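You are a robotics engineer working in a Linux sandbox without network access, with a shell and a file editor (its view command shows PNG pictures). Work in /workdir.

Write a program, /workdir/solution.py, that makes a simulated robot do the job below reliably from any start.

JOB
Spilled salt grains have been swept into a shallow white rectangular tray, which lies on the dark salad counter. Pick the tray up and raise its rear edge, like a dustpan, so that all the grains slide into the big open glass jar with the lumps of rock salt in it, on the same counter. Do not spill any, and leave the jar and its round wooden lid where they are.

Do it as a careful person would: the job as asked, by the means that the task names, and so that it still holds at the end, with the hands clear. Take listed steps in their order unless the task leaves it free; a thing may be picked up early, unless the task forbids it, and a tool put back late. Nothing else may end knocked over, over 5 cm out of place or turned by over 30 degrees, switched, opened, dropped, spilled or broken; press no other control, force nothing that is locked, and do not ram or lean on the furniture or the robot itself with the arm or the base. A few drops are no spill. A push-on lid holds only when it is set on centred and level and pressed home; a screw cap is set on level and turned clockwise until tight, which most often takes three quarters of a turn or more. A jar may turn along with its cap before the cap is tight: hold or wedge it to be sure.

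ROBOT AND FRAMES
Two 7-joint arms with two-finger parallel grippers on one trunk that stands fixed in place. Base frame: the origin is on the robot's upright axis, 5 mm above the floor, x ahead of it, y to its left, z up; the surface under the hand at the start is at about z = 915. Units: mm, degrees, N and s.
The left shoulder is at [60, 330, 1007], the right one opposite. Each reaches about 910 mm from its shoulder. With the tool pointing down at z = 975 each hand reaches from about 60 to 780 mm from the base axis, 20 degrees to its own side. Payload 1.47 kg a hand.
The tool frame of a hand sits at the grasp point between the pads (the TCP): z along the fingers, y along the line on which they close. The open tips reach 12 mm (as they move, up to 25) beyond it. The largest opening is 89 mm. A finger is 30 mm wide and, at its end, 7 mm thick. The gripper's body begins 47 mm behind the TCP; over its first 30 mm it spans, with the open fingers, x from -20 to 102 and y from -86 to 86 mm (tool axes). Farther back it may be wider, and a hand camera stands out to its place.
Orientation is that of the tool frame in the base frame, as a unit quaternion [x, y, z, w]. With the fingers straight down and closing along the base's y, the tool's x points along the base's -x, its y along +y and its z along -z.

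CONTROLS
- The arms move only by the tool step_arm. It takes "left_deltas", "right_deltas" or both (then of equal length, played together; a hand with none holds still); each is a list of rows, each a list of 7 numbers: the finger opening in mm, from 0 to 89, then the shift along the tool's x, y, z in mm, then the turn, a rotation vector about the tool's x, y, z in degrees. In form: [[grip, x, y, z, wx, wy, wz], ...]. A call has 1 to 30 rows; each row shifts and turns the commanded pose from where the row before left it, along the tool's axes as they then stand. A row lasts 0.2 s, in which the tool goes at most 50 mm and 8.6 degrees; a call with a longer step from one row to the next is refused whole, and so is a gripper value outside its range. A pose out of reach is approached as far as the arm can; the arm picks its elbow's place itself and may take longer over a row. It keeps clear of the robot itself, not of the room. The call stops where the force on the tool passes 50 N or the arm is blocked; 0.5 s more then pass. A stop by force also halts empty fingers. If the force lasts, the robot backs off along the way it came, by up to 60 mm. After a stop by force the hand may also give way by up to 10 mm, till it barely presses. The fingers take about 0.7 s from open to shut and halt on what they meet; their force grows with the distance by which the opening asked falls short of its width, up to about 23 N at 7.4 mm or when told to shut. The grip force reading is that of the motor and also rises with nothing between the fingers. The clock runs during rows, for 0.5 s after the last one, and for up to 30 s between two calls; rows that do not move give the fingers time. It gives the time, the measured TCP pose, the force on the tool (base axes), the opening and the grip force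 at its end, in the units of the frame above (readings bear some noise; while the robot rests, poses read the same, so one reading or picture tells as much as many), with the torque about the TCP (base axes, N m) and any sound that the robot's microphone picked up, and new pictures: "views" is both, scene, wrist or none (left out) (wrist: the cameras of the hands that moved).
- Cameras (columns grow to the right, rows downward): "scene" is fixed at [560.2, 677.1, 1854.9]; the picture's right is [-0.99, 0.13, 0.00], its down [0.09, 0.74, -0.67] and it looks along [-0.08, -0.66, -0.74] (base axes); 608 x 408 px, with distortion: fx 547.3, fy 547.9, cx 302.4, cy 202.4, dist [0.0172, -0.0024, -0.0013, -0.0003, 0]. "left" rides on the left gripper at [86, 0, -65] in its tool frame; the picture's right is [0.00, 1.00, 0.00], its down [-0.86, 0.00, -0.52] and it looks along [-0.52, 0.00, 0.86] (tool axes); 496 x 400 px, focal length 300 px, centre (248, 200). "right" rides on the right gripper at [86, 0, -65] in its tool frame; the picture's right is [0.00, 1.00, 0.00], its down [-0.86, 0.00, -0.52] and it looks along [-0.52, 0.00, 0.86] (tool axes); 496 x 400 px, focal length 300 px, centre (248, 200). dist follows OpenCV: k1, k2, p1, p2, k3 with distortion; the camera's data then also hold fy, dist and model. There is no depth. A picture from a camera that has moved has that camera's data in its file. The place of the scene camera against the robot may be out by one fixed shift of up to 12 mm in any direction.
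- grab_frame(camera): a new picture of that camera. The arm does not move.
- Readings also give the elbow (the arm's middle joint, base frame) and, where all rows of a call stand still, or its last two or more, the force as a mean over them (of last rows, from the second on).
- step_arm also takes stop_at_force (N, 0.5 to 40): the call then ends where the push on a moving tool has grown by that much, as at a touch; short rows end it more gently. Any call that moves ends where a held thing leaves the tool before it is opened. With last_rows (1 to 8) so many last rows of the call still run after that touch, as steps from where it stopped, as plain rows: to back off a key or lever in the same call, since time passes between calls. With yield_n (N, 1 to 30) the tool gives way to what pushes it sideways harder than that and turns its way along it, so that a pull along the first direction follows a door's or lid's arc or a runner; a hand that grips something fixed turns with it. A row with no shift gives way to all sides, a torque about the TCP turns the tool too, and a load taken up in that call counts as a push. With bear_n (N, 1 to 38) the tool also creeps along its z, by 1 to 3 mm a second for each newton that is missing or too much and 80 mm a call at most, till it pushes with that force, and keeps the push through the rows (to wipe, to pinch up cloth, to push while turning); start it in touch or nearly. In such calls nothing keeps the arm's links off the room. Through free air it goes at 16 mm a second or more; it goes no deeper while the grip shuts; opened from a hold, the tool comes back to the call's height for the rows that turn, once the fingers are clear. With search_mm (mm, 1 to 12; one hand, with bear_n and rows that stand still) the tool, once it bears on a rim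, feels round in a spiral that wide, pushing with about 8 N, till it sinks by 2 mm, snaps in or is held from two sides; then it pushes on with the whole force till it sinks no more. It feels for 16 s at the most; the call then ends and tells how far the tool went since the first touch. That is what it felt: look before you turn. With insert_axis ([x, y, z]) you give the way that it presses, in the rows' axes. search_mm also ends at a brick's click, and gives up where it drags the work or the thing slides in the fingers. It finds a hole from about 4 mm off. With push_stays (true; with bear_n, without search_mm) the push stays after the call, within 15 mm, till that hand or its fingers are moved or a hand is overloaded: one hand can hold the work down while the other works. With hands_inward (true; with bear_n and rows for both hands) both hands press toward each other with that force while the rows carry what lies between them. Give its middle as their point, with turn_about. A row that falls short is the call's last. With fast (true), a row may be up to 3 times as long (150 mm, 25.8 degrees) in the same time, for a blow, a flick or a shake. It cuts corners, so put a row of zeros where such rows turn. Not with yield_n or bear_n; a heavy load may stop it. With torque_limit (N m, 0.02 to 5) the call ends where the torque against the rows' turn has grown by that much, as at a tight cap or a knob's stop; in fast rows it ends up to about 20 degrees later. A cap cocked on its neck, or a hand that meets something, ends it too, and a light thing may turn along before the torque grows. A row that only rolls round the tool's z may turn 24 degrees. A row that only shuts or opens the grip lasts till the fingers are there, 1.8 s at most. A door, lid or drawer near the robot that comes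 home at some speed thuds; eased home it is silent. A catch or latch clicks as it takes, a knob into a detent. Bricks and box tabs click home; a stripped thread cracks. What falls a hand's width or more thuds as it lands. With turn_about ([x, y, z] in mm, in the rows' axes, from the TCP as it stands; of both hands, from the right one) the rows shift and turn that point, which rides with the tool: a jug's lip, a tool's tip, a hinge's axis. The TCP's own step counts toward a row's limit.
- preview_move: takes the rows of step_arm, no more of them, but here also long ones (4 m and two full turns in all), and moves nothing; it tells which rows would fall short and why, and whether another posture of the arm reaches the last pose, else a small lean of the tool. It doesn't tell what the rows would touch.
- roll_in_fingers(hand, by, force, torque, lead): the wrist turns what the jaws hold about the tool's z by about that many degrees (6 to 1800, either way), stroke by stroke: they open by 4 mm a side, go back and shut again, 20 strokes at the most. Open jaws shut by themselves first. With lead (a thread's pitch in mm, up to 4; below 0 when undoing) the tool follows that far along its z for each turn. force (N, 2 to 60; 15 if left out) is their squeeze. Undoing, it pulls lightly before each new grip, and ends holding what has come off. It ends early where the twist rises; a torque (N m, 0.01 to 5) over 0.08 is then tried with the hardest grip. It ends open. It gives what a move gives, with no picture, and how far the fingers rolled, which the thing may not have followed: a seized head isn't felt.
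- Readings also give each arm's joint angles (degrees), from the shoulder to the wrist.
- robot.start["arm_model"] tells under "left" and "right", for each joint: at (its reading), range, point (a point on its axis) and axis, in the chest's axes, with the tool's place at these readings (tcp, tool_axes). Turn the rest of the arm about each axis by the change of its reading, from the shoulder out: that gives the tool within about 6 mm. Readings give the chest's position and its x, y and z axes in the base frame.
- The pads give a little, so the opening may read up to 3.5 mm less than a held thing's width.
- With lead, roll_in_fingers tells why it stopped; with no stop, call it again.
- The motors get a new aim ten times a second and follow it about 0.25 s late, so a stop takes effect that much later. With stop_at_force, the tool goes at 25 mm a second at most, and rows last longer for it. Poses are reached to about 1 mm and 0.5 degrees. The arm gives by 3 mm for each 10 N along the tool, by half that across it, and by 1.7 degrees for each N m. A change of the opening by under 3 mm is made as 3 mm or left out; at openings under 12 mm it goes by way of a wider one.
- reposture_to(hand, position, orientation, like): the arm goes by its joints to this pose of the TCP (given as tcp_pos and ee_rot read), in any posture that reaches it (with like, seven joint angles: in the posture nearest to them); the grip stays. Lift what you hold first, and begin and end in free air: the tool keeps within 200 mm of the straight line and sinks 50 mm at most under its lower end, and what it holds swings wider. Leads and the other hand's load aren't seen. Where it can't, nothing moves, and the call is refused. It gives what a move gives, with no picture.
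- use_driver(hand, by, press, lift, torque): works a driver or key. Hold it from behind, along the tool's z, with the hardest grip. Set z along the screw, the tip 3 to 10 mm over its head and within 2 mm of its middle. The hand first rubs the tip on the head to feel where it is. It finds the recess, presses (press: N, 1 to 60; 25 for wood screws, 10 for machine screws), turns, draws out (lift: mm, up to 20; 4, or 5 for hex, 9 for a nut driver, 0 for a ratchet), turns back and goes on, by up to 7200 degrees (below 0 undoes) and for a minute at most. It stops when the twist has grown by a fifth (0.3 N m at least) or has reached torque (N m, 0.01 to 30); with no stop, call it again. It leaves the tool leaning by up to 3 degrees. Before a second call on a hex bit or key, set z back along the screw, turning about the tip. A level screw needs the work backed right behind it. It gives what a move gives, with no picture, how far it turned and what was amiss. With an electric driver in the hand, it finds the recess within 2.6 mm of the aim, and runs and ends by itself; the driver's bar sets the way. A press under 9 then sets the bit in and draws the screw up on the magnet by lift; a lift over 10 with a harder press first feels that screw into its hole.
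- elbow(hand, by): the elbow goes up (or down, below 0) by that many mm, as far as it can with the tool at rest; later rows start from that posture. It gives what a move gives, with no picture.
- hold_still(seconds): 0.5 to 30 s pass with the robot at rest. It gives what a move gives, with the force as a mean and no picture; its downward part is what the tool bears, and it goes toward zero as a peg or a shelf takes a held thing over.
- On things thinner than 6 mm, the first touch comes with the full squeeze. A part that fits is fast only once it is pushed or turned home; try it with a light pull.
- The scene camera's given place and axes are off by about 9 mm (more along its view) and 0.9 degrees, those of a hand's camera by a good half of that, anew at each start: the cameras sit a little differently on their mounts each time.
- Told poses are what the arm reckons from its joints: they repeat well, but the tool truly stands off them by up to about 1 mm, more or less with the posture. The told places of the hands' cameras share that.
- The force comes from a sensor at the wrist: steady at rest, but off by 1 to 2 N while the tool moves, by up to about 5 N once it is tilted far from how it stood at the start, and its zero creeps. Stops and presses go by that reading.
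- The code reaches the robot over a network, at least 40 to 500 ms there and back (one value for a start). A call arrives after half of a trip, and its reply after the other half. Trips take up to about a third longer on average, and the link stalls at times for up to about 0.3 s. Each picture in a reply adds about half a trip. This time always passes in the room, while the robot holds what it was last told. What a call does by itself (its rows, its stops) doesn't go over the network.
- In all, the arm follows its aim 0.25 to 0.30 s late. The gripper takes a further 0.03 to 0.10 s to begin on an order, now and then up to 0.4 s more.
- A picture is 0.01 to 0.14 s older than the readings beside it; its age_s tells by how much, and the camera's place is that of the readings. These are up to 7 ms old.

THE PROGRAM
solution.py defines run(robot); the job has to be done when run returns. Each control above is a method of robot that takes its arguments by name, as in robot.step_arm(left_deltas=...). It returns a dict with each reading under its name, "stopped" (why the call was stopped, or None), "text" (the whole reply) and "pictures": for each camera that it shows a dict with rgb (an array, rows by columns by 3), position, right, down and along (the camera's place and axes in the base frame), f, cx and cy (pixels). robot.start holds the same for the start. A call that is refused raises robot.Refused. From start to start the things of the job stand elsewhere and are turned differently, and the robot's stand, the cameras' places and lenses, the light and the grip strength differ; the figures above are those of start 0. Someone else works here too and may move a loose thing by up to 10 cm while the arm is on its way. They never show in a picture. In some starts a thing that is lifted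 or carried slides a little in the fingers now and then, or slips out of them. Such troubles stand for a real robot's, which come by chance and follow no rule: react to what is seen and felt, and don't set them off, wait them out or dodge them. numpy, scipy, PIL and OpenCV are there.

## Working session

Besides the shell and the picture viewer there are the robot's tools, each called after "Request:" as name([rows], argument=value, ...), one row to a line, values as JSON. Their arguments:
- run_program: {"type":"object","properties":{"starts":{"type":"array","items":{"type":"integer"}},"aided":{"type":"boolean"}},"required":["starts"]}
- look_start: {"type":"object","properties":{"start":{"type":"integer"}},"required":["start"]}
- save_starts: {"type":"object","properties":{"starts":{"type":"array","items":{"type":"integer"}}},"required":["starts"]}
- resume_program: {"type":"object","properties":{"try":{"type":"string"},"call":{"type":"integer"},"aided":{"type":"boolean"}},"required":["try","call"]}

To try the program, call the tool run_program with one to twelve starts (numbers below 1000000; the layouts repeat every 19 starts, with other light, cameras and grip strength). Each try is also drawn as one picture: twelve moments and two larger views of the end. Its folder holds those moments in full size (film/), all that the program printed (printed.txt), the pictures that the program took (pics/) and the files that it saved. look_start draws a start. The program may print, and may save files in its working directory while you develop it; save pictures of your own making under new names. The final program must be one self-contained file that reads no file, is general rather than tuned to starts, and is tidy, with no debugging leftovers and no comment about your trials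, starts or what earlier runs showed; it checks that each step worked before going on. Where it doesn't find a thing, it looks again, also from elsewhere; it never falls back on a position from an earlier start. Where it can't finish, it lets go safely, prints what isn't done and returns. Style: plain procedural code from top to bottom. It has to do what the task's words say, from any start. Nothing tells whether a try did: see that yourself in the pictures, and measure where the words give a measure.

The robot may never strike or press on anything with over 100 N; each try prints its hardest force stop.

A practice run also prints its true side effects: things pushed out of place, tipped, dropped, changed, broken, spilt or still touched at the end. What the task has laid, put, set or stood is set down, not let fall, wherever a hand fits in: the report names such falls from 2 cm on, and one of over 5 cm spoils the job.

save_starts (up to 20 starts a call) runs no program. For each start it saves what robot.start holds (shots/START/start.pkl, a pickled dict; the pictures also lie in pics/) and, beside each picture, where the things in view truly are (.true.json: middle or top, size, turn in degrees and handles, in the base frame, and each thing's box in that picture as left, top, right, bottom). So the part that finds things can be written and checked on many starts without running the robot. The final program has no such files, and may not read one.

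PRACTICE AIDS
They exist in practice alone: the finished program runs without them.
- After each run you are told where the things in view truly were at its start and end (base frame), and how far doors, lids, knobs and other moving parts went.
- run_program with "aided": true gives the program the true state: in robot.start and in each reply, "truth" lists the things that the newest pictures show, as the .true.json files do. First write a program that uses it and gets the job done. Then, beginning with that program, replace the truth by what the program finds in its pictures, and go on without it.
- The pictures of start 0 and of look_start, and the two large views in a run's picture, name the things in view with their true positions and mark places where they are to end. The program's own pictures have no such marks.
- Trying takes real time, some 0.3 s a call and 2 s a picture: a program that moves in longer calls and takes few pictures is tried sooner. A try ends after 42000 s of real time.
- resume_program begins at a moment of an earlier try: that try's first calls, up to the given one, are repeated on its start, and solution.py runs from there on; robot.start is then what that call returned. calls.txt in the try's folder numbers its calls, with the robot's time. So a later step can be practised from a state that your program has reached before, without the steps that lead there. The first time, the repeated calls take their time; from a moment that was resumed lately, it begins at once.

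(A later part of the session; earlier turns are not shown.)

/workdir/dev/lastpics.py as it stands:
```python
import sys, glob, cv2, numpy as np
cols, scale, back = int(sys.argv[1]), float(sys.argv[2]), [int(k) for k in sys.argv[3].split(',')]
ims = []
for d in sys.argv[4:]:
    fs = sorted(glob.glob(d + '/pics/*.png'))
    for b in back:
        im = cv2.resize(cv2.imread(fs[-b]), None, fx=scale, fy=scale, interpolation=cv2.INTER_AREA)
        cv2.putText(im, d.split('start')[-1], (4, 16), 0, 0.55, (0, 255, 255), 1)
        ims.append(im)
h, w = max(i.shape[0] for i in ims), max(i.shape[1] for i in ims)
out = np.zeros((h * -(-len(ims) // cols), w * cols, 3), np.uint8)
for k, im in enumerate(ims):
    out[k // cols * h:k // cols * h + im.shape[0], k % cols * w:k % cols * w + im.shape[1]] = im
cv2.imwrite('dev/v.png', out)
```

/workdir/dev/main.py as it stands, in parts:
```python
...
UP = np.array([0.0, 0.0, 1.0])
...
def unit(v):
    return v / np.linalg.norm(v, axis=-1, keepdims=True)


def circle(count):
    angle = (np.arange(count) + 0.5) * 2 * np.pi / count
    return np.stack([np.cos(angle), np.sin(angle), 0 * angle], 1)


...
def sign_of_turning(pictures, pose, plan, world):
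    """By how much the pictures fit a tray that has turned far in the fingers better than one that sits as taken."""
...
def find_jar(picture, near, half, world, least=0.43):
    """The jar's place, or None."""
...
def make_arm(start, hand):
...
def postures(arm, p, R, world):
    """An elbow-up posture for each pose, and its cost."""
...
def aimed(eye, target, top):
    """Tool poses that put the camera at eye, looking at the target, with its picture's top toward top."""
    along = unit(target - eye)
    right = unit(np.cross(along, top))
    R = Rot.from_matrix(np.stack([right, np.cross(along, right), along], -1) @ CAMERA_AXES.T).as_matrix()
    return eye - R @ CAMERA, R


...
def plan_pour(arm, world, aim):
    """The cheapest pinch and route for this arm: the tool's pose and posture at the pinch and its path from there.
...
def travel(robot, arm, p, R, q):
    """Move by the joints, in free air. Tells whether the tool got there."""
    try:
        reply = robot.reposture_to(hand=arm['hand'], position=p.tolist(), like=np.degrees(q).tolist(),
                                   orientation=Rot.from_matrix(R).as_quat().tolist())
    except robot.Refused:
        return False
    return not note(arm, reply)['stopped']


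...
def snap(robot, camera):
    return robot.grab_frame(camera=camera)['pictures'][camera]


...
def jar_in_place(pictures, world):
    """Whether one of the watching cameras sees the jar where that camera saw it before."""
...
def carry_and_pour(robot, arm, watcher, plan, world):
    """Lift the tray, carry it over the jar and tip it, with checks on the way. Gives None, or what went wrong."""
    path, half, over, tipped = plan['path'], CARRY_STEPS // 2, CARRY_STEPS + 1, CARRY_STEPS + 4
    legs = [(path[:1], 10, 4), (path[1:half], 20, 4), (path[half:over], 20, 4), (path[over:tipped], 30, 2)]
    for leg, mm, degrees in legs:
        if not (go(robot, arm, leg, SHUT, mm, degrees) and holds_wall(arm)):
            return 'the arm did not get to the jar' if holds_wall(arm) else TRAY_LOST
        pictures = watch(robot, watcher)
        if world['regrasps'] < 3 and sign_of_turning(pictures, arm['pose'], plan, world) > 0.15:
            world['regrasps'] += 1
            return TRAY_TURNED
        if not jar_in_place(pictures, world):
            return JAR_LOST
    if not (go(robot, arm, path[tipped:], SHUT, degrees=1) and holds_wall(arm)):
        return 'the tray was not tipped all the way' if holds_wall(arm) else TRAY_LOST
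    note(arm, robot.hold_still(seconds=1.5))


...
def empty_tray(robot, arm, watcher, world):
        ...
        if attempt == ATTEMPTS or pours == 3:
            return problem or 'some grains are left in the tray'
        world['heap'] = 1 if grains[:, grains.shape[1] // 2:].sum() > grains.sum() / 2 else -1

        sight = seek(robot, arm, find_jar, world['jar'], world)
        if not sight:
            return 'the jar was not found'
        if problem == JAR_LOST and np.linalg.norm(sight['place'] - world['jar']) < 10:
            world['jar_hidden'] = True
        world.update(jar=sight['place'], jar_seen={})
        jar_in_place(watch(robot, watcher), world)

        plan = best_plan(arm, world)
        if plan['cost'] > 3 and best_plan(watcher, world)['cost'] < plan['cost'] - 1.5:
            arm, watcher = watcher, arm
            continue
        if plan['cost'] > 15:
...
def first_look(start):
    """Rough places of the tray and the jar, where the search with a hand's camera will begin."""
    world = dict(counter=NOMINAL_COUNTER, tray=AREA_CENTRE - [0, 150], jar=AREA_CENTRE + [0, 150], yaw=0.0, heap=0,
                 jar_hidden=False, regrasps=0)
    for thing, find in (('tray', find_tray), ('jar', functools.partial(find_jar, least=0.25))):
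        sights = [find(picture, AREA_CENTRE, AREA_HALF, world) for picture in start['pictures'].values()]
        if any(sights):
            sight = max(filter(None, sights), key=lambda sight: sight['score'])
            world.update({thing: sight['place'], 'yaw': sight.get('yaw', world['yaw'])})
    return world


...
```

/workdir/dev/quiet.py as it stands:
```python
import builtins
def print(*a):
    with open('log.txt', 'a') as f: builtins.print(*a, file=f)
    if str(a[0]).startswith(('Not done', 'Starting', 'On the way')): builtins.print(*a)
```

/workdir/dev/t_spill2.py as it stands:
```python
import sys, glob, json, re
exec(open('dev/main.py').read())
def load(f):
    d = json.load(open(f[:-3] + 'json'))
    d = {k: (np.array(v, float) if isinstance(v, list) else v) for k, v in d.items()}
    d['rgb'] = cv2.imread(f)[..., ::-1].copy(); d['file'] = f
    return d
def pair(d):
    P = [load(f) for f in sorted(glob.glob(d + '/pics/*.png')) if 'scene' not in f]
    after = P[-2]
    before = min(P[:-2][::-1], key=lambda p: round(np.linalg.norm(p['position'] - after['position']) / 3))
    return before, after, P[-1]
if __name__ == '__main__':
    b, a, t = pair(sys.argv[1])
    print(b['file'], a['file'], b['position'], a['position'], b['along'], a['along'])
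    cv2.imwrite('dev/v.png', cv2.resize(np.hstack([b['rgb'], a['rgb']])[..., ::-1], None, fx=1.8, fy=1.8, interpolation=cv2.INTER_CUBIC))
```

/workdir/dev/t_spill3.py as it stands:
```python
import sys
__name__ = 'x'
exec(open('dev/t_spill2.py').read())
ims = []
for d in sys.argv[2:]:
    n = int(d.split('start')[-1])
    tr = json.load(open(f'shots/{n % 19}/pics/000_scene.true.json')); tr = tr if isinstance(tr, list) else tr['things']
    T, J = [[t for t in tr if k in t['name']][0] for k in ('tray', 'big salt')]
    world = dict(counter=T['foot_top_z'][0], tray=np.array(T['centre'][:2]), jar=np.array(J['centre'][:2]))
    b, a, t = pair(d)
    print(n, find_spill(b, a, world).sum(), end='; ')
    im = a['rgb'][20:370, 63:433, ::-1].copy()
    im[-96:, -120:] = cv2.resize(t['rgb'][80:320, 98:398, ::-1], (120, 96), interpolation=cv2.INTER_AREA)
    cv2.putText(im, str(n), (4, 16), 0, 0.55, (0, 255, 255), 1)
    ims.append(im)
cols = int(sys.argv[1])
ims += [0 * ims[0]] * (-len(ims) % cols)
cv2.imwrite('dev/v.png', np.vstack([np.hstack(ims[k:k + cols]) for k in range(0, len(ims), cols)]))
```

```bash
cd /workdir && cp dev/main.py solution.py; cat > dev/logs.sh <<'EOF'
for d in "$@"; do echo -n "${d#*start}: "; grep -h -E "slide|STOP|REFUSED|REACH|PREVIEW|jar_in_place|TRUE MOVE|turning|spill" $d/log.txt | sed -E 's/ +/ /g; s/slide t [0-9.]+//; s/ w [23]\.[0-9]//; s/\.( |\])/\1/g; s/turning //' | cut -c1-60 | tr '\n' '|'; echo; done
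EOF
bash dev/logs.sh runs/023_*
```

```text
1909: -0.39|  [-3 -1 2] tilt 2 2 h 309|-0.36|-0.23|-0.45|  [-3 -3 -0] tilt 72 75 h 335| PREVIEW right hand would fall short: row 11 (row 11: the ar|  [-7 -1 3] tilt 4 6 h 324|  [-16 -1 9] tilt 15 1 h 93|  [-2 -1 3] tilt 1 0 h 35|spill 0|
88: -0.33|-0.38|-0.31|-0.56|spill 0|
89:  STOP 58.3 stopped in row 6 (left hand): the held thing left|  [-22 -8 40] tilt 0 0 h 81 w 0.0|-0.45|  [-4 -0 4] tilt 3 2 h 312|-0.40|-0.46|  [-14 -0 8] tilt 39 47 h 359|-0.48|  [-14 2 6] tilt 111 120 h 336|  [-13 -0 8] tilt 10 2 h 329| STOP 141.2 stopped in row 16 (left hand): the held thing le|  [-21 3 13] tilt 0 0 h 56 w 0.0|spill 5|
90:  STOP 51.3 stopped in row 6 (right hand): the held thing lef|  [-14 12 56] tilt 0 1 h 90 w 0.0|-0.35|-0.29|0.00|-0.28|  [ 4 -0 2] tilt 4 6 h 339|  [6 0 6] tilt 8 1 h 95|  [2 0 1] tilt 1 0 h 32|spill 0|
91:   [-4 -0 3] tilt 3 1 h 91|-0.24|  [-9 -0 5] tilt 5 2 h 310|-0.36|-0.31|0.23| PREVIEW right hand would fall short: row 4 (row 4: the arm |  [-15 -1 8] tilt 10 1 h 310|  [-5 -0 6] tilt 0 1 h 37| STOP 138.7 stopped in row 6 (right hand): the held thing le|  [-38 8 47] tilt 0 1 h 92 w 0.0| STOP 169.6 stopped in row 7 (right hand): the held thing le|  [-42 12 45] tilt 0 1 h 92 w 0.0|-0.36|-0.35|-0.34|-0.11|  [-0 -1 -3] tilt 103 104 h 348| PREVIEW right hand would fall short: row 11 (row 11: the ar|  [-4 -1 0] tilt 4 6 h 326|  [-8 -0 4] tilt 7 0 h 92|  [-2 -2 1] tilt 1 1 h 34|spill 1|
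92: -0.64|-0.46|  [-3 0 2] tilt 13 15 h 319|-0.35|-0.40|  [-3 -1 -1] tilt 73 75 h 362|  [-10 -2 -2] tilt 98 104 h 349|  [-13 -0 2] tilt 7 6 h 343|  [-5 -1 -1] tilt 1 2 h 34|spill 1|
93: -0.41|-0.69|-0.50|-0.43|spill 0|
94:  TRUE MOVE 45.8 step_arm napkin carton [439.0, 29.0, 620.0] | TRUE MOVE 48.6 step_arm napkin carton [439.0, 29.0, 545.0] | TRUE MOVE 48.6 step_arm napkin carton [439.0, 29.0, 620.0] | TRUE MOVE 49.9 step_arm napkin carton [439.0, 29.0, 545.0] | TRUE MOVE 49.9 step_arm napkin carton [439.0, 29.0, 620.0] | TRUE MOVE 52.2 step_arm napkin carton [439.0, 29.0, 545.0] | TRUE MOVE 52.2 step_arm napkin carton [439.0, 29.0, 620.0] | TRUE MOVE 53.1 step_arm napkin carton [439.0, 29.0, 545.0] | TRUE MOVE 53.1 step_arm napkin carton [439.0, 29.0, 620.0] | TRUE MOVE 54.4 grab_frame napkin carton [439.0, 29.0, 545.0| TRUE MOVE 54.4 grab_frame napkin carton [439.0, 29.0, 620.0| TRUE MOVE 54.4 step_arm napkin carton [439.0, 29.0, 545.0] |-0.53|-0.63|-0.29|jar_in_place False ['scene', 'right']| TRUE MOVE 84.3 step_arm napkin carton [439.0, 29.0, 620.0] | TRUE MOVE 89.7 step_arm napkin carton [439.0, 29.0, 545.0] | TRUE MOVE 89.7 step_arm napkin carton [439.0, 29.0, 620.0] | TRUE MOVE 91.8 step_arm napkin carton [439.0, 29.0, 545.0] | TRUE MOVE 91.8 step_arm napkin carton [439.0, 29.0, 620.0] | TRUE MOVE 92.9 step_arm napkin carton [439.0, 29.0, 545.0] | TRUE MOVE 92.9 step_arm napkin carton [439.0, 29.0, 620.0] |jar_in_place True []|jar_in_place True []| TRUE MOVE 113.3 step_arm napkin carton [439.0, 29.0, 545.0]| TRUE MOVE 116.0 step_arm napkin carton [439.0, 29.0, 620.0]| TRUE MOVE 118.9 step_arm napkin carton [439.0, 29.0, 545.0]| TRUE MOVE 118.9 step_arm napkin carton [439.0, 29.0, 620.0]| TRUE MOVE 120.2 step_arm napkin carton [439.0, 29.0, 545.0]| TRUE MOVE 120.2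 step_arm napkin carton [439.0, 29.0, 620.0]| TRUE MOVE 122.3 step_arm napkin carton [439.0, 29.0, 545.0]| TRUE MOVE 122.3 step_arm napkin carton [439.0, 29.0, 620.0]| TRUE MOVE 123.2 step_arm napkin carton [439.0, 29.0, 545.0]| TRUE MOVE 123.2 step_arm napkin carton [439.0, 29.0, 620.0]| TRUE MOVE 124.5 grab_frame napkin carton [439.0, 29.0, 545.| TRUE MOVE 124.5 grab_frame napkin carton [439.0, 29.0, 620.| TRUE MOVE 124.5 step_arm napkin carton [439.0, 29.0, 545.0]|-0.59|jar_in_place True []|-0.67|jar_in_place True []|-0.37|jar_in_place True []|-0.32|jar_in_place True []|  [ 2 -0 -3] tilt 103 104 h 381|  [ 1 0 -0] tilt 6 6 h 348| TRUE MOVE 174.3 step_arm napkin carton [439.0, 29.0, 620.0]| TRUE MOVE 179.6 step_arm napkin carton [439.0, 29.0, 545.0]| TRUE MOVE 179.6 step_arm napkin carton [439.0, 29.0, 620.0]| TRUE MOVE 181.3 step_arm napkin carton [439.0, 29.0, 545.0]| TRUE MOVE 181.3 step_arm napkin carton [439.0, 29.0, 620.0]| TRUE MOVE 182.4 step_arm napkin carton [439.0, 29.0, 545.0]| TRUE MOVE 182.4 step_arm napkin carton [439.0, 29.0, 620.0]|spill 0|
```

```bash
cd /workdir && cmp dev/main.py solution.py && sed -i "s/if o and 'lump' not in t\['name'\]/if o and any(n in t['name'] for n in ('salad tray', 'big salt', 'jar lid'))/" dev/wrap.py && cat > dev/t_jarwatch.py <<'EOF'
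import pickle, glob
exec(open('dev/main.py').read())
def th(tr, n): return [t for t in tr if n in t['name']][0]
ok, bad = [], []
for d in sorted(glob.glob('runs/010_*') + glob.glob('runs/018_*') + glob.glob('runs/023_*')):
    P = pickle.load(open(d + '/pics.pkl', 'rb')); ref = None
    for k, (tag, cam, pic, truth, rd) in enumerate(P):
        if tag == 'seek': ref = None
        if tag in ('jar_in_place', 'watch') and cam == 'scene':
            J = th(truth, 'big salt'); w = dict(counter=J['foot_top_z'][0])
            now = [find_jar(p, np.array(J['centre'][:2]), (110, 110), w, least=0) for p in (pic, P[k + 1][2])]
            if ref is None: ref = now; continue
            r = [(round(float(np.linalg.norm(a['place'] - b['place']))), round(a['score'] / b['score'], 2), round(b['score'], 2)) for a, b in zip(now, ref)]
            for x in r: (ok if x[0] < 12 else bad).append(x[1])
            if all(x[0] >= 12 for x in r) or any(x[0] >= 12 and x[1] > 0.7 for x in r): print(d[5:], k, r)
print('in place', len(ok), np.percentile(ok, [1, 5, 10, 25, 50]).round(2), 'elsewhere', len(bad), np.percentile(bad, [50, 90, 100]).round(2))
EOF
python3 dev/t_jarwatch.py; python3 - <<'EOF'
import json, glob
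for f in glob.glob('/workdir/shots/18/pics/*.true.json'):
    d = json.load(open(f)); d = d if isinstance(d, list) else d['things']
    print([(t['name'], t['centre']) for t in d if 'napkin' in t['name']])
EOF
sed -n '/^def jar_in_place/,/^# ----/p' dev/main.py
```

```text
023_start88 10 [(0, 1.0, 0.54), (16, 1.01, 0.61)]
023_start88 19 [(0, 0.98, 0.54), (19, 1.02, 0.61)]
023_start88 21 [(0, 0.98, 0.54), (16, 1.02, 0.61)]
023_start92 10 [(0, 1.0, 0.69), (18, 1.1, 0.36)]
023_start93 10 [(0, 1.0, 0.47), (96, 0.94, 0.39)]
023_start93 15 [(0, 1.0, 0.47), (92, 0.86, 0.39)]
023_start93 17 [(0, 1.0, 0.47), (51, 0.86, 0.39)]
023_start93 19 [(0, 1.0, 0.47), (16, 0.95, 0.39)]
023_start93 21 [(0, 1.0, 0.47), (15, 0.93, 0.39)]
023_start94 10 [(0, 1.0, 0.56), (53, 1.07, 0.31)]
023_start94 15 [(2, 1.0, 0.56), (53, 1.04, 0.31)]
023_start94 17 [(2, 1.0, 0.56), (56, 1.07, 0.31)]
023_start94 19 [(92, 0.36, 0.56), (56, 1.02, 0.31)]
in place 272 [0.45 0.74 0.86 0.99 1.  ] elsewhere 30 [0.46 1.04 1.1 ]
[]
[]
[]
def jar_in_place(pictures, world):
    """Whether one of the watching cameras sees the jar where that camera saw it before."""
    if world['jar_hidden']:
        return True
    sights = {camera: find_jar(pictures[camera], world['jar'], (110, 110), world, least=0.25) for camera in pictures}
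    now, before = {camera: sight['place'] for camera, sight in sights.items() if sight}, world['jar_seen']
    if before and not any(np.linalg.norm(now[camera] - before[camera]) < 12 for camera in now if camera in before):
        return False
    world['jar_seen'] = {**now, **before}
    return True


# ---------------------------------------------------------------- the job
```

```bash
cd /workdir && python3 - <<'EOF'
s = open('dev/main.py').read()
def rep(a, b):
    global s
    assert s.count(a) == 1, (s.count(a), a)
    s = s.replace(a, b)
i, j = s.index('def jar_in_place'), s.index('# ---------------------------------------------------------------- the job')
s = s[:i] + '''def jar_in_place(pictures, world):
    """False if the watching cameras that see the jar all have it elsewhere than before."""
    sights = {camera: find_jar(pictures[camera], world['jar'], (110, 110), world, least=0.33) for camera in pictures}
    now, before = {camera: sight['place'] for camera, sight in sights.items() if sight}, world['jar_seen']
    shifts = [np.linalg.norm(now[camera] - before[camera]) for camera in now if camera in before]
    world['jar_seen'] = {**now, **before}
    return world['false_alarms'] > 1 or min(shifts, default=0) < 12


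''' + s[j:]
rep("world['jar_hidden'] = True", "world['false_alarms'] += 1")
rep("jar_hidden=False", "false_alarms=0")
rep("plan, world) > 0.15:", "plan, world) > 0.25:")
open('dev/main.py', 'w').write(s)
EOF
awk 'length > 120' dev/main.py
cat > dev/t_1909.py <<'EOF'
__name__ = 'x'
exec(open('dev/t_spill2.py').read())
L = lambda a, b: dict(scene=load('runs/019_start1909/pics/%s_scene.png' % a), left=load('runs/019_start1909/pics/%s_left.png' % b))
w = dict(counter=926., jar=np.array([876., -233]), jar_seen={}, false_alarms=0, tray=np.array([507., -219]), yaw=102.)
print('jar in place:', [bool(jar_in_place(L(*n), w)) for n in (('024', '025'), ('030', '031'), ('043', '044'), ('046', '047'), ('050', '051'))])
R = Rot.from_quat([0.703, -0.615, 0.332, 0.129]).as_matrix(); plan = dict(p=np.array([409.5, -168.8, 956.4]), R=R)
print('turning:', sign_of_turning(L('043', '044'), (np.array([409.5, -168.8, 1017.4]), R), plan, w),
      sign_of_turning(L('046', '047'), (np.array([465.9, -215.3, 1234.6]), Rot.from_quat([0.775, -0.515, 0.351, 0.108]).as_matrix()), plan, w))
EOF
python3 dev/t_1909.py
cat > dev/hnear.py <<'EOF'


def best_plan(arm, world):
    return plan_pour(arm, world, 25 * unit(np.append(arm['point'][0, :2] - world['jar'], 0)))
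EOF
cat dev/main.py dev/hnear.py dev/wrap.py dev/quiet.py > solution.py
```

```text
jar in place: [True, True, True, True, False]
turning: -0.428854596687813 0.5903891336828324
```

Request:
run_program(starts=[103,104,110,112], aided=true)

```text
start 103: the program ran to its end; ended at 131 s after 65 calls; force stops 0; side effects: none; picture: runs/024_start103/film.png
truly, at the start (base frame, mm): shallow salad tray middle [433.0, -122.0, 925.0], turned 11.0 degrees; big salt jar middle [820.0, 100.0, 999.0], turned -129.0 degrees
truly, at the end (base frame, mm): shallow salad tray middle [432.0, -123.0, 925.0], turned 12.0 degrees; big salt jar middle [820.0, 100.0, 999.0], turned -129.0 degrees

start 104: the program ran to its end; ended at 145 s after 64 calls; force stops 0; side effects: none; picture: runs/024_start104/film.png
truly, at the start (base frame, mm): shallow salad tray middle [508.0, -219.0, 940.0], turned 103.0 degrees; big salt jar middle [876.0, -233.0, 1013.0], turned 59.0 degrees; iced tea dispenser clasp middle [552.0, 655.0, 1261.0], turned to 0.0 degrees (shut 0.0, open 100.0); iced tea dispenser tap middle [481.0, 647.0, 1041.0], turned to 0.0 degrees (shut 0.0, open 90.0)
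truly, at the end (base frame, mm): shallow salad tray middle [508.0, -218.0, 940.0], turned 103.0 degrees; big salt jar middle [876.0, -233.0, 1013.0], turned 59.0 degrees; iced tea dispenser clasp middle [552.0, 655.0, 1261.0], turned to 0.0 degrees (shut 0.0, open 100.0); iced tea dispenser lid middle [628.0, 664.0, 1273.0], turned to -0.0 degrees (shut 0.0, open 125.0); iced tea dispenser tap middle [481.0, 647.0, 1041.0], turned to 0.0 degrees (shut 0.0, open 90.0); rock salt lump middle [827.0, -253.0, 959.0], turned 159.0 degrees; rock salt lump middle [842.0, -193.0, 959.0], turned 109.0 degrees
truly, parts that move: iced tea dispenser clasp turns from 0 (shut) to 100 (open) degrees: 0 at the start, 0 to 0 on the way, 0 at the end; iced tea dispenser tap turns from 0 (shut) to 90 (open) degrees: 0 at the start, 0 to 0 on the way, 0 at the end; iced tea dispenser lid turns from 0 (shut) to 125 (open) degrees: -0 at the start, -0 to -0 on the way, -0 at the end

start 110: the program ran to its end; ended at 124 s after 63 calls; force stops 0; side effects: none; picture: runs/024_start110/film.png
truly, at the start (base frame, mm): shallow salad tray middle [562.0, 12.0, 939.0], turned 3.0 degrees; big salt jar middle [877.0, -41.0, 1012.0], turned 115.0 degrees
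truly, at the end (base frame, mm): shallow salad tray middle [563.0, 11.0, 939.0], turned 2.0 degrees; big salt jar middle [877.0, -41.0, 1012.0], turned 115.0 degrees; rock salt lump middle [824.0, -48.0, 958.0], turned 165.0 degrees; rock salt lump middle [854.0, 7.0, 958.0], turned 115.0 degrees; rock salt lump middle [866.0, -93.0, 958.0], turned -145.0 degrees; rock salt lump middle [878.0, -41.0, 958.0], turned 5.0 degrees

start 112: the program ran to its end; ended at 145 s after 66 calls; force stops 0; side effects: none; picture: runs/024_start112/film.png
truly, at the start (base frame, mm): shallow salad tray middle [486.0, -300.0, 941.0], turned 16.0 degrees; big salt jar middle [907.0, -196.0, 1015.0], turned -80.0 degrees
truly, at the end (base frame, mm): shallow salad tray middle [489.0, -301.0, 941.0], turned 15.0 degrees; big salt jar middle [907.0, -196.0, 1015.0], turned -80.0 degrees
```

```bash
cd /workdir && cp dev/main.py solution.py; bash dev/logs.sh runs/024_* | cut -c1-600; python3 dev/t_spill3.py 4 runs/024_*
```

```text
103: -0.71|-0.49|-0.39|-0.30|  [-1 1 -2] tilt 103 103 h 357| PREVIEW left hand would fall short: row 10, 11 (row 10: the|spill 0|
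104: -0.45|-0.46|-0.57|-0.45| PREVIEW right hand would fall short: row 9, 10, 11 (row 9: |spill 0|
110: -0.77|-0.52|-0.53|-0.45|spill 0|
112: -0.33|-0.50|-0.41|-0.37|  [ 0 -1 -3] tilt 103 104 h 351| PREVIEW right hand would fall short: row 8, 9, 10, 11 (row |  [-1 -1 -0] tilt 6 6 h 324|spill 31|
103 0; 104 0; 110 0; 112 26; 
```

View /workdir/dev/v.png

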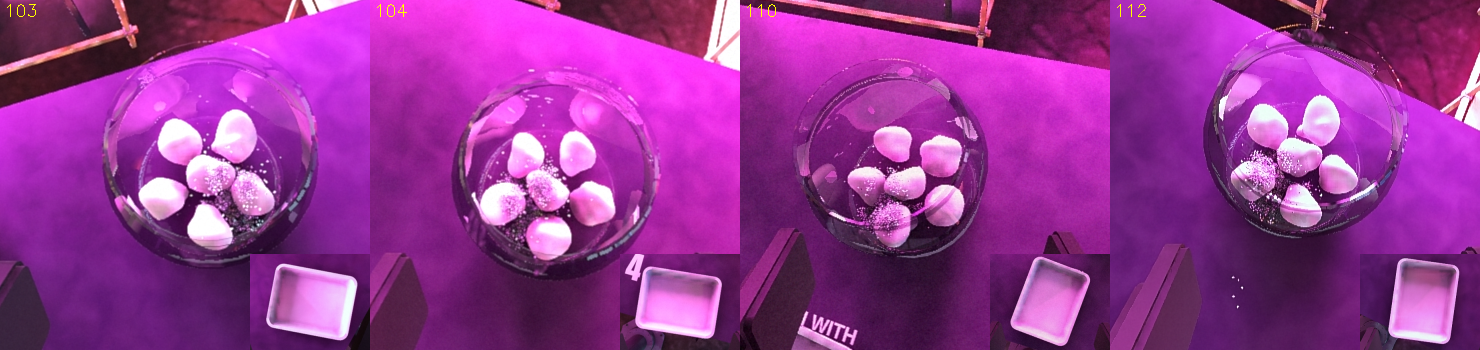

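```bash
cd /workdir && sed 's/ s / /; s/grab_frame/g/; s/reposture_to/R/; s/step_arm/S/' runs/024_start112/calls.txt | sed -n 32,54p | tr '\n' ';'; grep -E "plan|grains" runs/024_start112/log.txt; cat > dev/h112.py <<'EOF'


def run(robot):
    world = dict(counter=927.0, jar=np.array([907.0, -196.0]))
    arm = make_arm(robot.start, 'left')
    p, R = aimed(np.array([[640., 90, 1180]]), np.array([770., -200, 940]), -UP)
    print(travel(robot, arm, p[0], R[0], postures(arm, p, R, world)[0][0]))
    snap(robot, 'left'); snap(robot, 'right')
EOF
cat dev/main.py dev/h112.py > solution.py
```

```text
32 66.3 S;33 66.6 g;34 68.8 S;35 69.1 g;36 69.6 g;37 74.6 S;38 74.9 g;39 75.4 g;40 81.2 S;41 81.5 g;42 81.9 g;43 86.9 S;44 87.2 g;45 87.7 g;46 95.2 S;47 102.0 S;48 102.3 g;49 106.7 S;50 109.0 hold_still;51 109.4 preview_move;52 109.7 preview_move;53 116.5 S;54 116.9 g;plan left inf 
plan right 3.4 ('-x', -0.5, -28, 1)
grains 3107
plan right 3.5 ('-x', -0.5, -28, 1)
plan left inf 
grains 0
The grains are in the jar, and the empty tray lies on the counter.
```

Request:
resume_program(try="024_start112", call=45, aided=true)

```text
start 112: the program ran to its end; ended at 89 s after 3 calls; force stops 0; side effects: pan tipped; pan is still touched; picture: runs/025_start112/film.png
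truly, at the start (base frame, mm): shallow salad tray middle [486.0, -300.0, 941.0], turned 16.0 degrees; big salt jar middle [907.0, -196.0, 1015.0], turned -80.0 degrees
truly, at the end (base frame, mm): shallow salad tray middle [859.0, -302.0, 1240.0], turned 37.0 degrees; big salt jar middle [907.0, -196.0, 1015.0], turned -80.0 degrees; rock salt lump middle [861.0, -219.0, 960.0], turned 120.0 degrees; rock salt lump middle [916.0, -248.0, 960.0], turned -80.0 degrees; rock salt lump middle [870.0, -159.0, 960.0], turned 70.0 degrees; rock salt lump middle [906.0, -196.0, 960.0], turned 170.0 degrees; rock salt lump middle [959.0, -203.0, 960.0], turned -30.0 degrees; rock salt lump middle [931.0, -149.0, 960.0], turned 20.0 degrees
False
```

Request:
resume_program(try="024_start112", call=46, aided=true)

```text
start 112: the program ran to its end; ended at 97 s after 3 calls; force stops 0; side effects: pan tipped; pan is still touched; picture: runs/026_start112/film.png
truly, at the start (base frame, mm): shallow salad tray middle [486.0, -300.0, 941.0], turned 16.0 degrees; big salt jar middle [907.0, -196.0, 1015.0], turned -80.0 degrees
truly, at the end (base frame, mm): shallow salad tray middle [867.0, -244.0, 1247.0], turned 18.0 degrees; big salt jar middle [907.0, -196.0, 1015.0], turned -80.0 degrees; rock salt lump middle [861.0, -219.0, 960.0], turned 120.0 degrees; rock salt lump middle [870.0, -159.0, 960.0], turned 70.0 degrees; rock salt lump middle [906.0, -196.0, 960.0], turned 170.0 degrees; rock salt lump middle [916.0, -248.0, 960.0], turned -80.0 degrees; rock salt lump middle [931.0, -149.0, 960.0], turned 20.0 degrees; rock salt lump middle [959.0, -203.0, 960.0], turned -30.0 degrees
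False
```

Request:
resume_program(try="024_start112", call=50, aided=true)

```text
start 112: the program ran to its end; ended at 111 s after 3 calls; force stops 0; side effects: pan tipped; pan is still touched; picture: runs/027_start112/film.png
truly, at the start (base frame, mm): shallow salad tray middle [486.0, -300.0, 941.0], turned 16.0 degrees; big salt jar middle [907.0, -196.0, 1015.0], turned -80.0 degrees
truly, at the end (base frame, mm): shallow salad tray middle [862.0, -142.0, 1232.0], turned -23.0 degrees; big salt jar middle [907.0, -196.0, 1015.0], turned -80.0 degrees; rock salt lump middle [870.0, -159.0, 960.0], turned 70.0 degrees; rock salt lump middle [861.0, -219.0, 960.0], turned 120.0 degrees; rock salt lump middle [906.0, -196.0, 960.0], turned 170.0 degrees; rock salt lump middle [931.0, -149.0, 960.0], turned 20.0 degrees; rock salt lump middle [916.0, -248.0, 960.0], turned -80.0 degrees; rock salt lump middle [959.0, -203.0, 960.0], turned -30.0 degrees
False
```

```bash
cd /workdir && cp dev/main.py solution.py; python3 dev/lastpics.py 3 1.1 2 runs/025_* runs/026_* runs/027_*
```

```text
(no output)
```

View /workdir/dev/v.png

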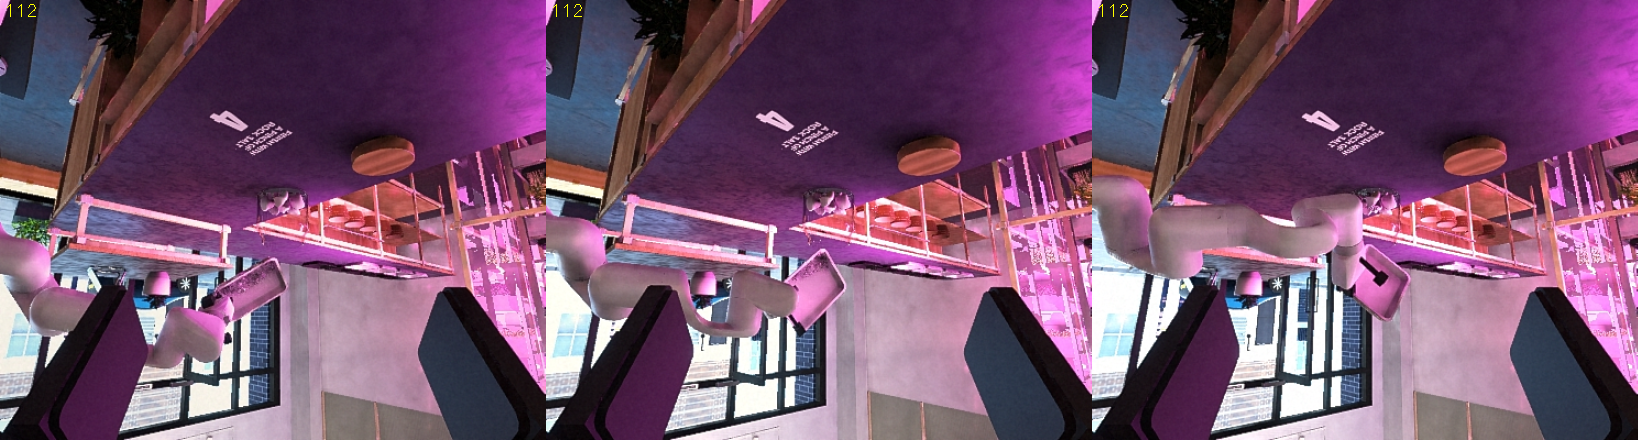

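```bash
cd /workdir && cat > dev/h112.py <<'EOF'


def run(robot):
    world = dict(counter=927.0, jar=np.array([907.0, -196.0]))
    arm = make_arm(robot.start, 'left')
    for eye in ([560., 40, 1130], [540., 120, 1150], [500., 200, 1180]):
        p, R = aimed(np.tile(eye, (8, 1)), np.array([770., -200, 940]), circle(8) + 0.01 * UP)
        q, cost = postures(arm, p, R, world); k = cost.argmin()
        if travel(robot, arm, p[k], R[k], q[k]):
            print('ok', eye); break
    snap(robot, 'left'); snap(robot, 'right')
EOF
cat dev/main.py dev/h112.py > solution.py
```

```text
(no output)
```

Request:
resume_program(try="024_start112", call=45, aided=true)

```text
start 112: the program ran to its end; ended at 93 s after 3 calls; force stops 0; side effects: pan tipped; pan is still touched; picture: runs/028_start112/film.png
truly, at the start (base frame, mm): shallow salad tray middle [486.0, -300.0, 941.0], turned 16.0 degrees; big salt jar middle [907.0, -196.0, 1015.0], turned -80.0 degrees
truly, at the end (base frame, mm): shallow salad tray middle [859.0, -302.0, 1240.0], turned 37.0 degrees; big salt jar middle [907.0, -196.0, 1015.0], turned -80.0 degrees; rock salt lump middle [870.0, -159.0, 960.0], turned 70.0 degrees; rock salt lump middle [861.0, -219.0, 960.0], turned 120.0 degrees; rock salt lump middle [906.0, -196.0, 960.0], turned 170.0 degrees; rock salt lump middle [931.0, -149.0, 960.0], turned 20.0 degrees; rock salt lump middle [916.0, -248.0, 960.0], turned -80.0 degrees; rock salt lump middle [959.0, -203.0, 960.0], turned -30.0 degrees
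ok [560.0, 40, 1130]
```

Request:
resume_program(try="024_start112", call=46, aided=true)

```text
start 112: the program ran to its end; ended at 100 s after 4 calls; force stops 0; side effects: pan tipped; pan is still touched; picture: runs/029_start112/film.png
truly, at the start (base frame, mm): shallow salad tray middle [486.0, -300.0, 941.0], turned 16.0 degrees; big salt jar middle [907.0, -196.0, 1015.0], turned -80.0 degrees
truly, at the end (base frame, mm): shallow salad tray middle [867.0, -244.0, 1248.0], turned 18.0 degrees; big salt jar middle [907.0, -196.0, 1015.0], turned -80.0 degrees; rock salt lump middle [861.0, -219.0, 960.0], turned 120.0 degrees; rock salt lump middle [870.0, -159.0, 960.0], turned 70.0 degrees; rock salt lump middle [906.0, -196.0, 960.0], turned 170.0 degrees; rock salt lump middle [916.0, -248.0, 960.0], turned -80.0 degrees; rock salt lump middle [931.0, -149.0, 960.0], turned 20.0 degrees; rock salt lump middle [959.0, -203.0, 960.0], turned -30.0 degrees
ok [540.0, 120, 1150]
```

Request:
resume_program(try="024_start112", call=50, aided=true)

```text
start 112: the program ran to its end; ended at 114 s after 5 calls; force stops 0; side effects: pan tipped; pan is still touched; picture: runs/030_start112/film.png
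truly, at the start (base frame, mm): shallow salad tray middle [486.0, -300.0, 941.0], turned 16.0 degrees; big salt jar middle [907.0, -196.0, 1015.0], turned -80.0 degrees
truly, at the end (base frame, mm): shallow salad tray middle [862.0, -142.0, 1232.0], turned -23.0 degrees; big salt jar middle [907.0, -196.0, 1015.0], turned -80.0 degrees; rock salt lump middle [870.0, -159.0, 960.0], turned 70.0 degrees; rock salt lump middle [861.0, -219.0, 960.0], turned 120.0 degrees; rock salt lump middle [906.0, -196.0, 960.0], turned 170.0 degrees; rock salt lump middle [931.0, -149.0, 960.0], turned 20.0 degrees; rock salt lump middle [916.0, -248.0, 960.0], turned -80.0 degrees; rock salt lump middle [959.0, -203.0, 960.0], turned -30.0 degrees; wooden jar lid middle [889.0, 204.0, 948.0], turned -92.0 degrees
ok [500.0, 200, 1180]
```

```bash
cd /workdir && cp dev/main.py solution.py; python3 - <<'EOF'
import cv2, glob, numpy as np
D = [glob.glob('/workdir/runs/%03d_*' % n)[0] for n in (28, 29, 30)]
F = [sorted(glob.glob(d + '/pics/*.png')) for d in D]
cv2.imwrite('/workdir/dev/v.png', np.vstack([np.hstack([cv2.imread(f[k]) for f in F]) for k in (-2, -1)]))
EOF
```

```text
(no output)
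```

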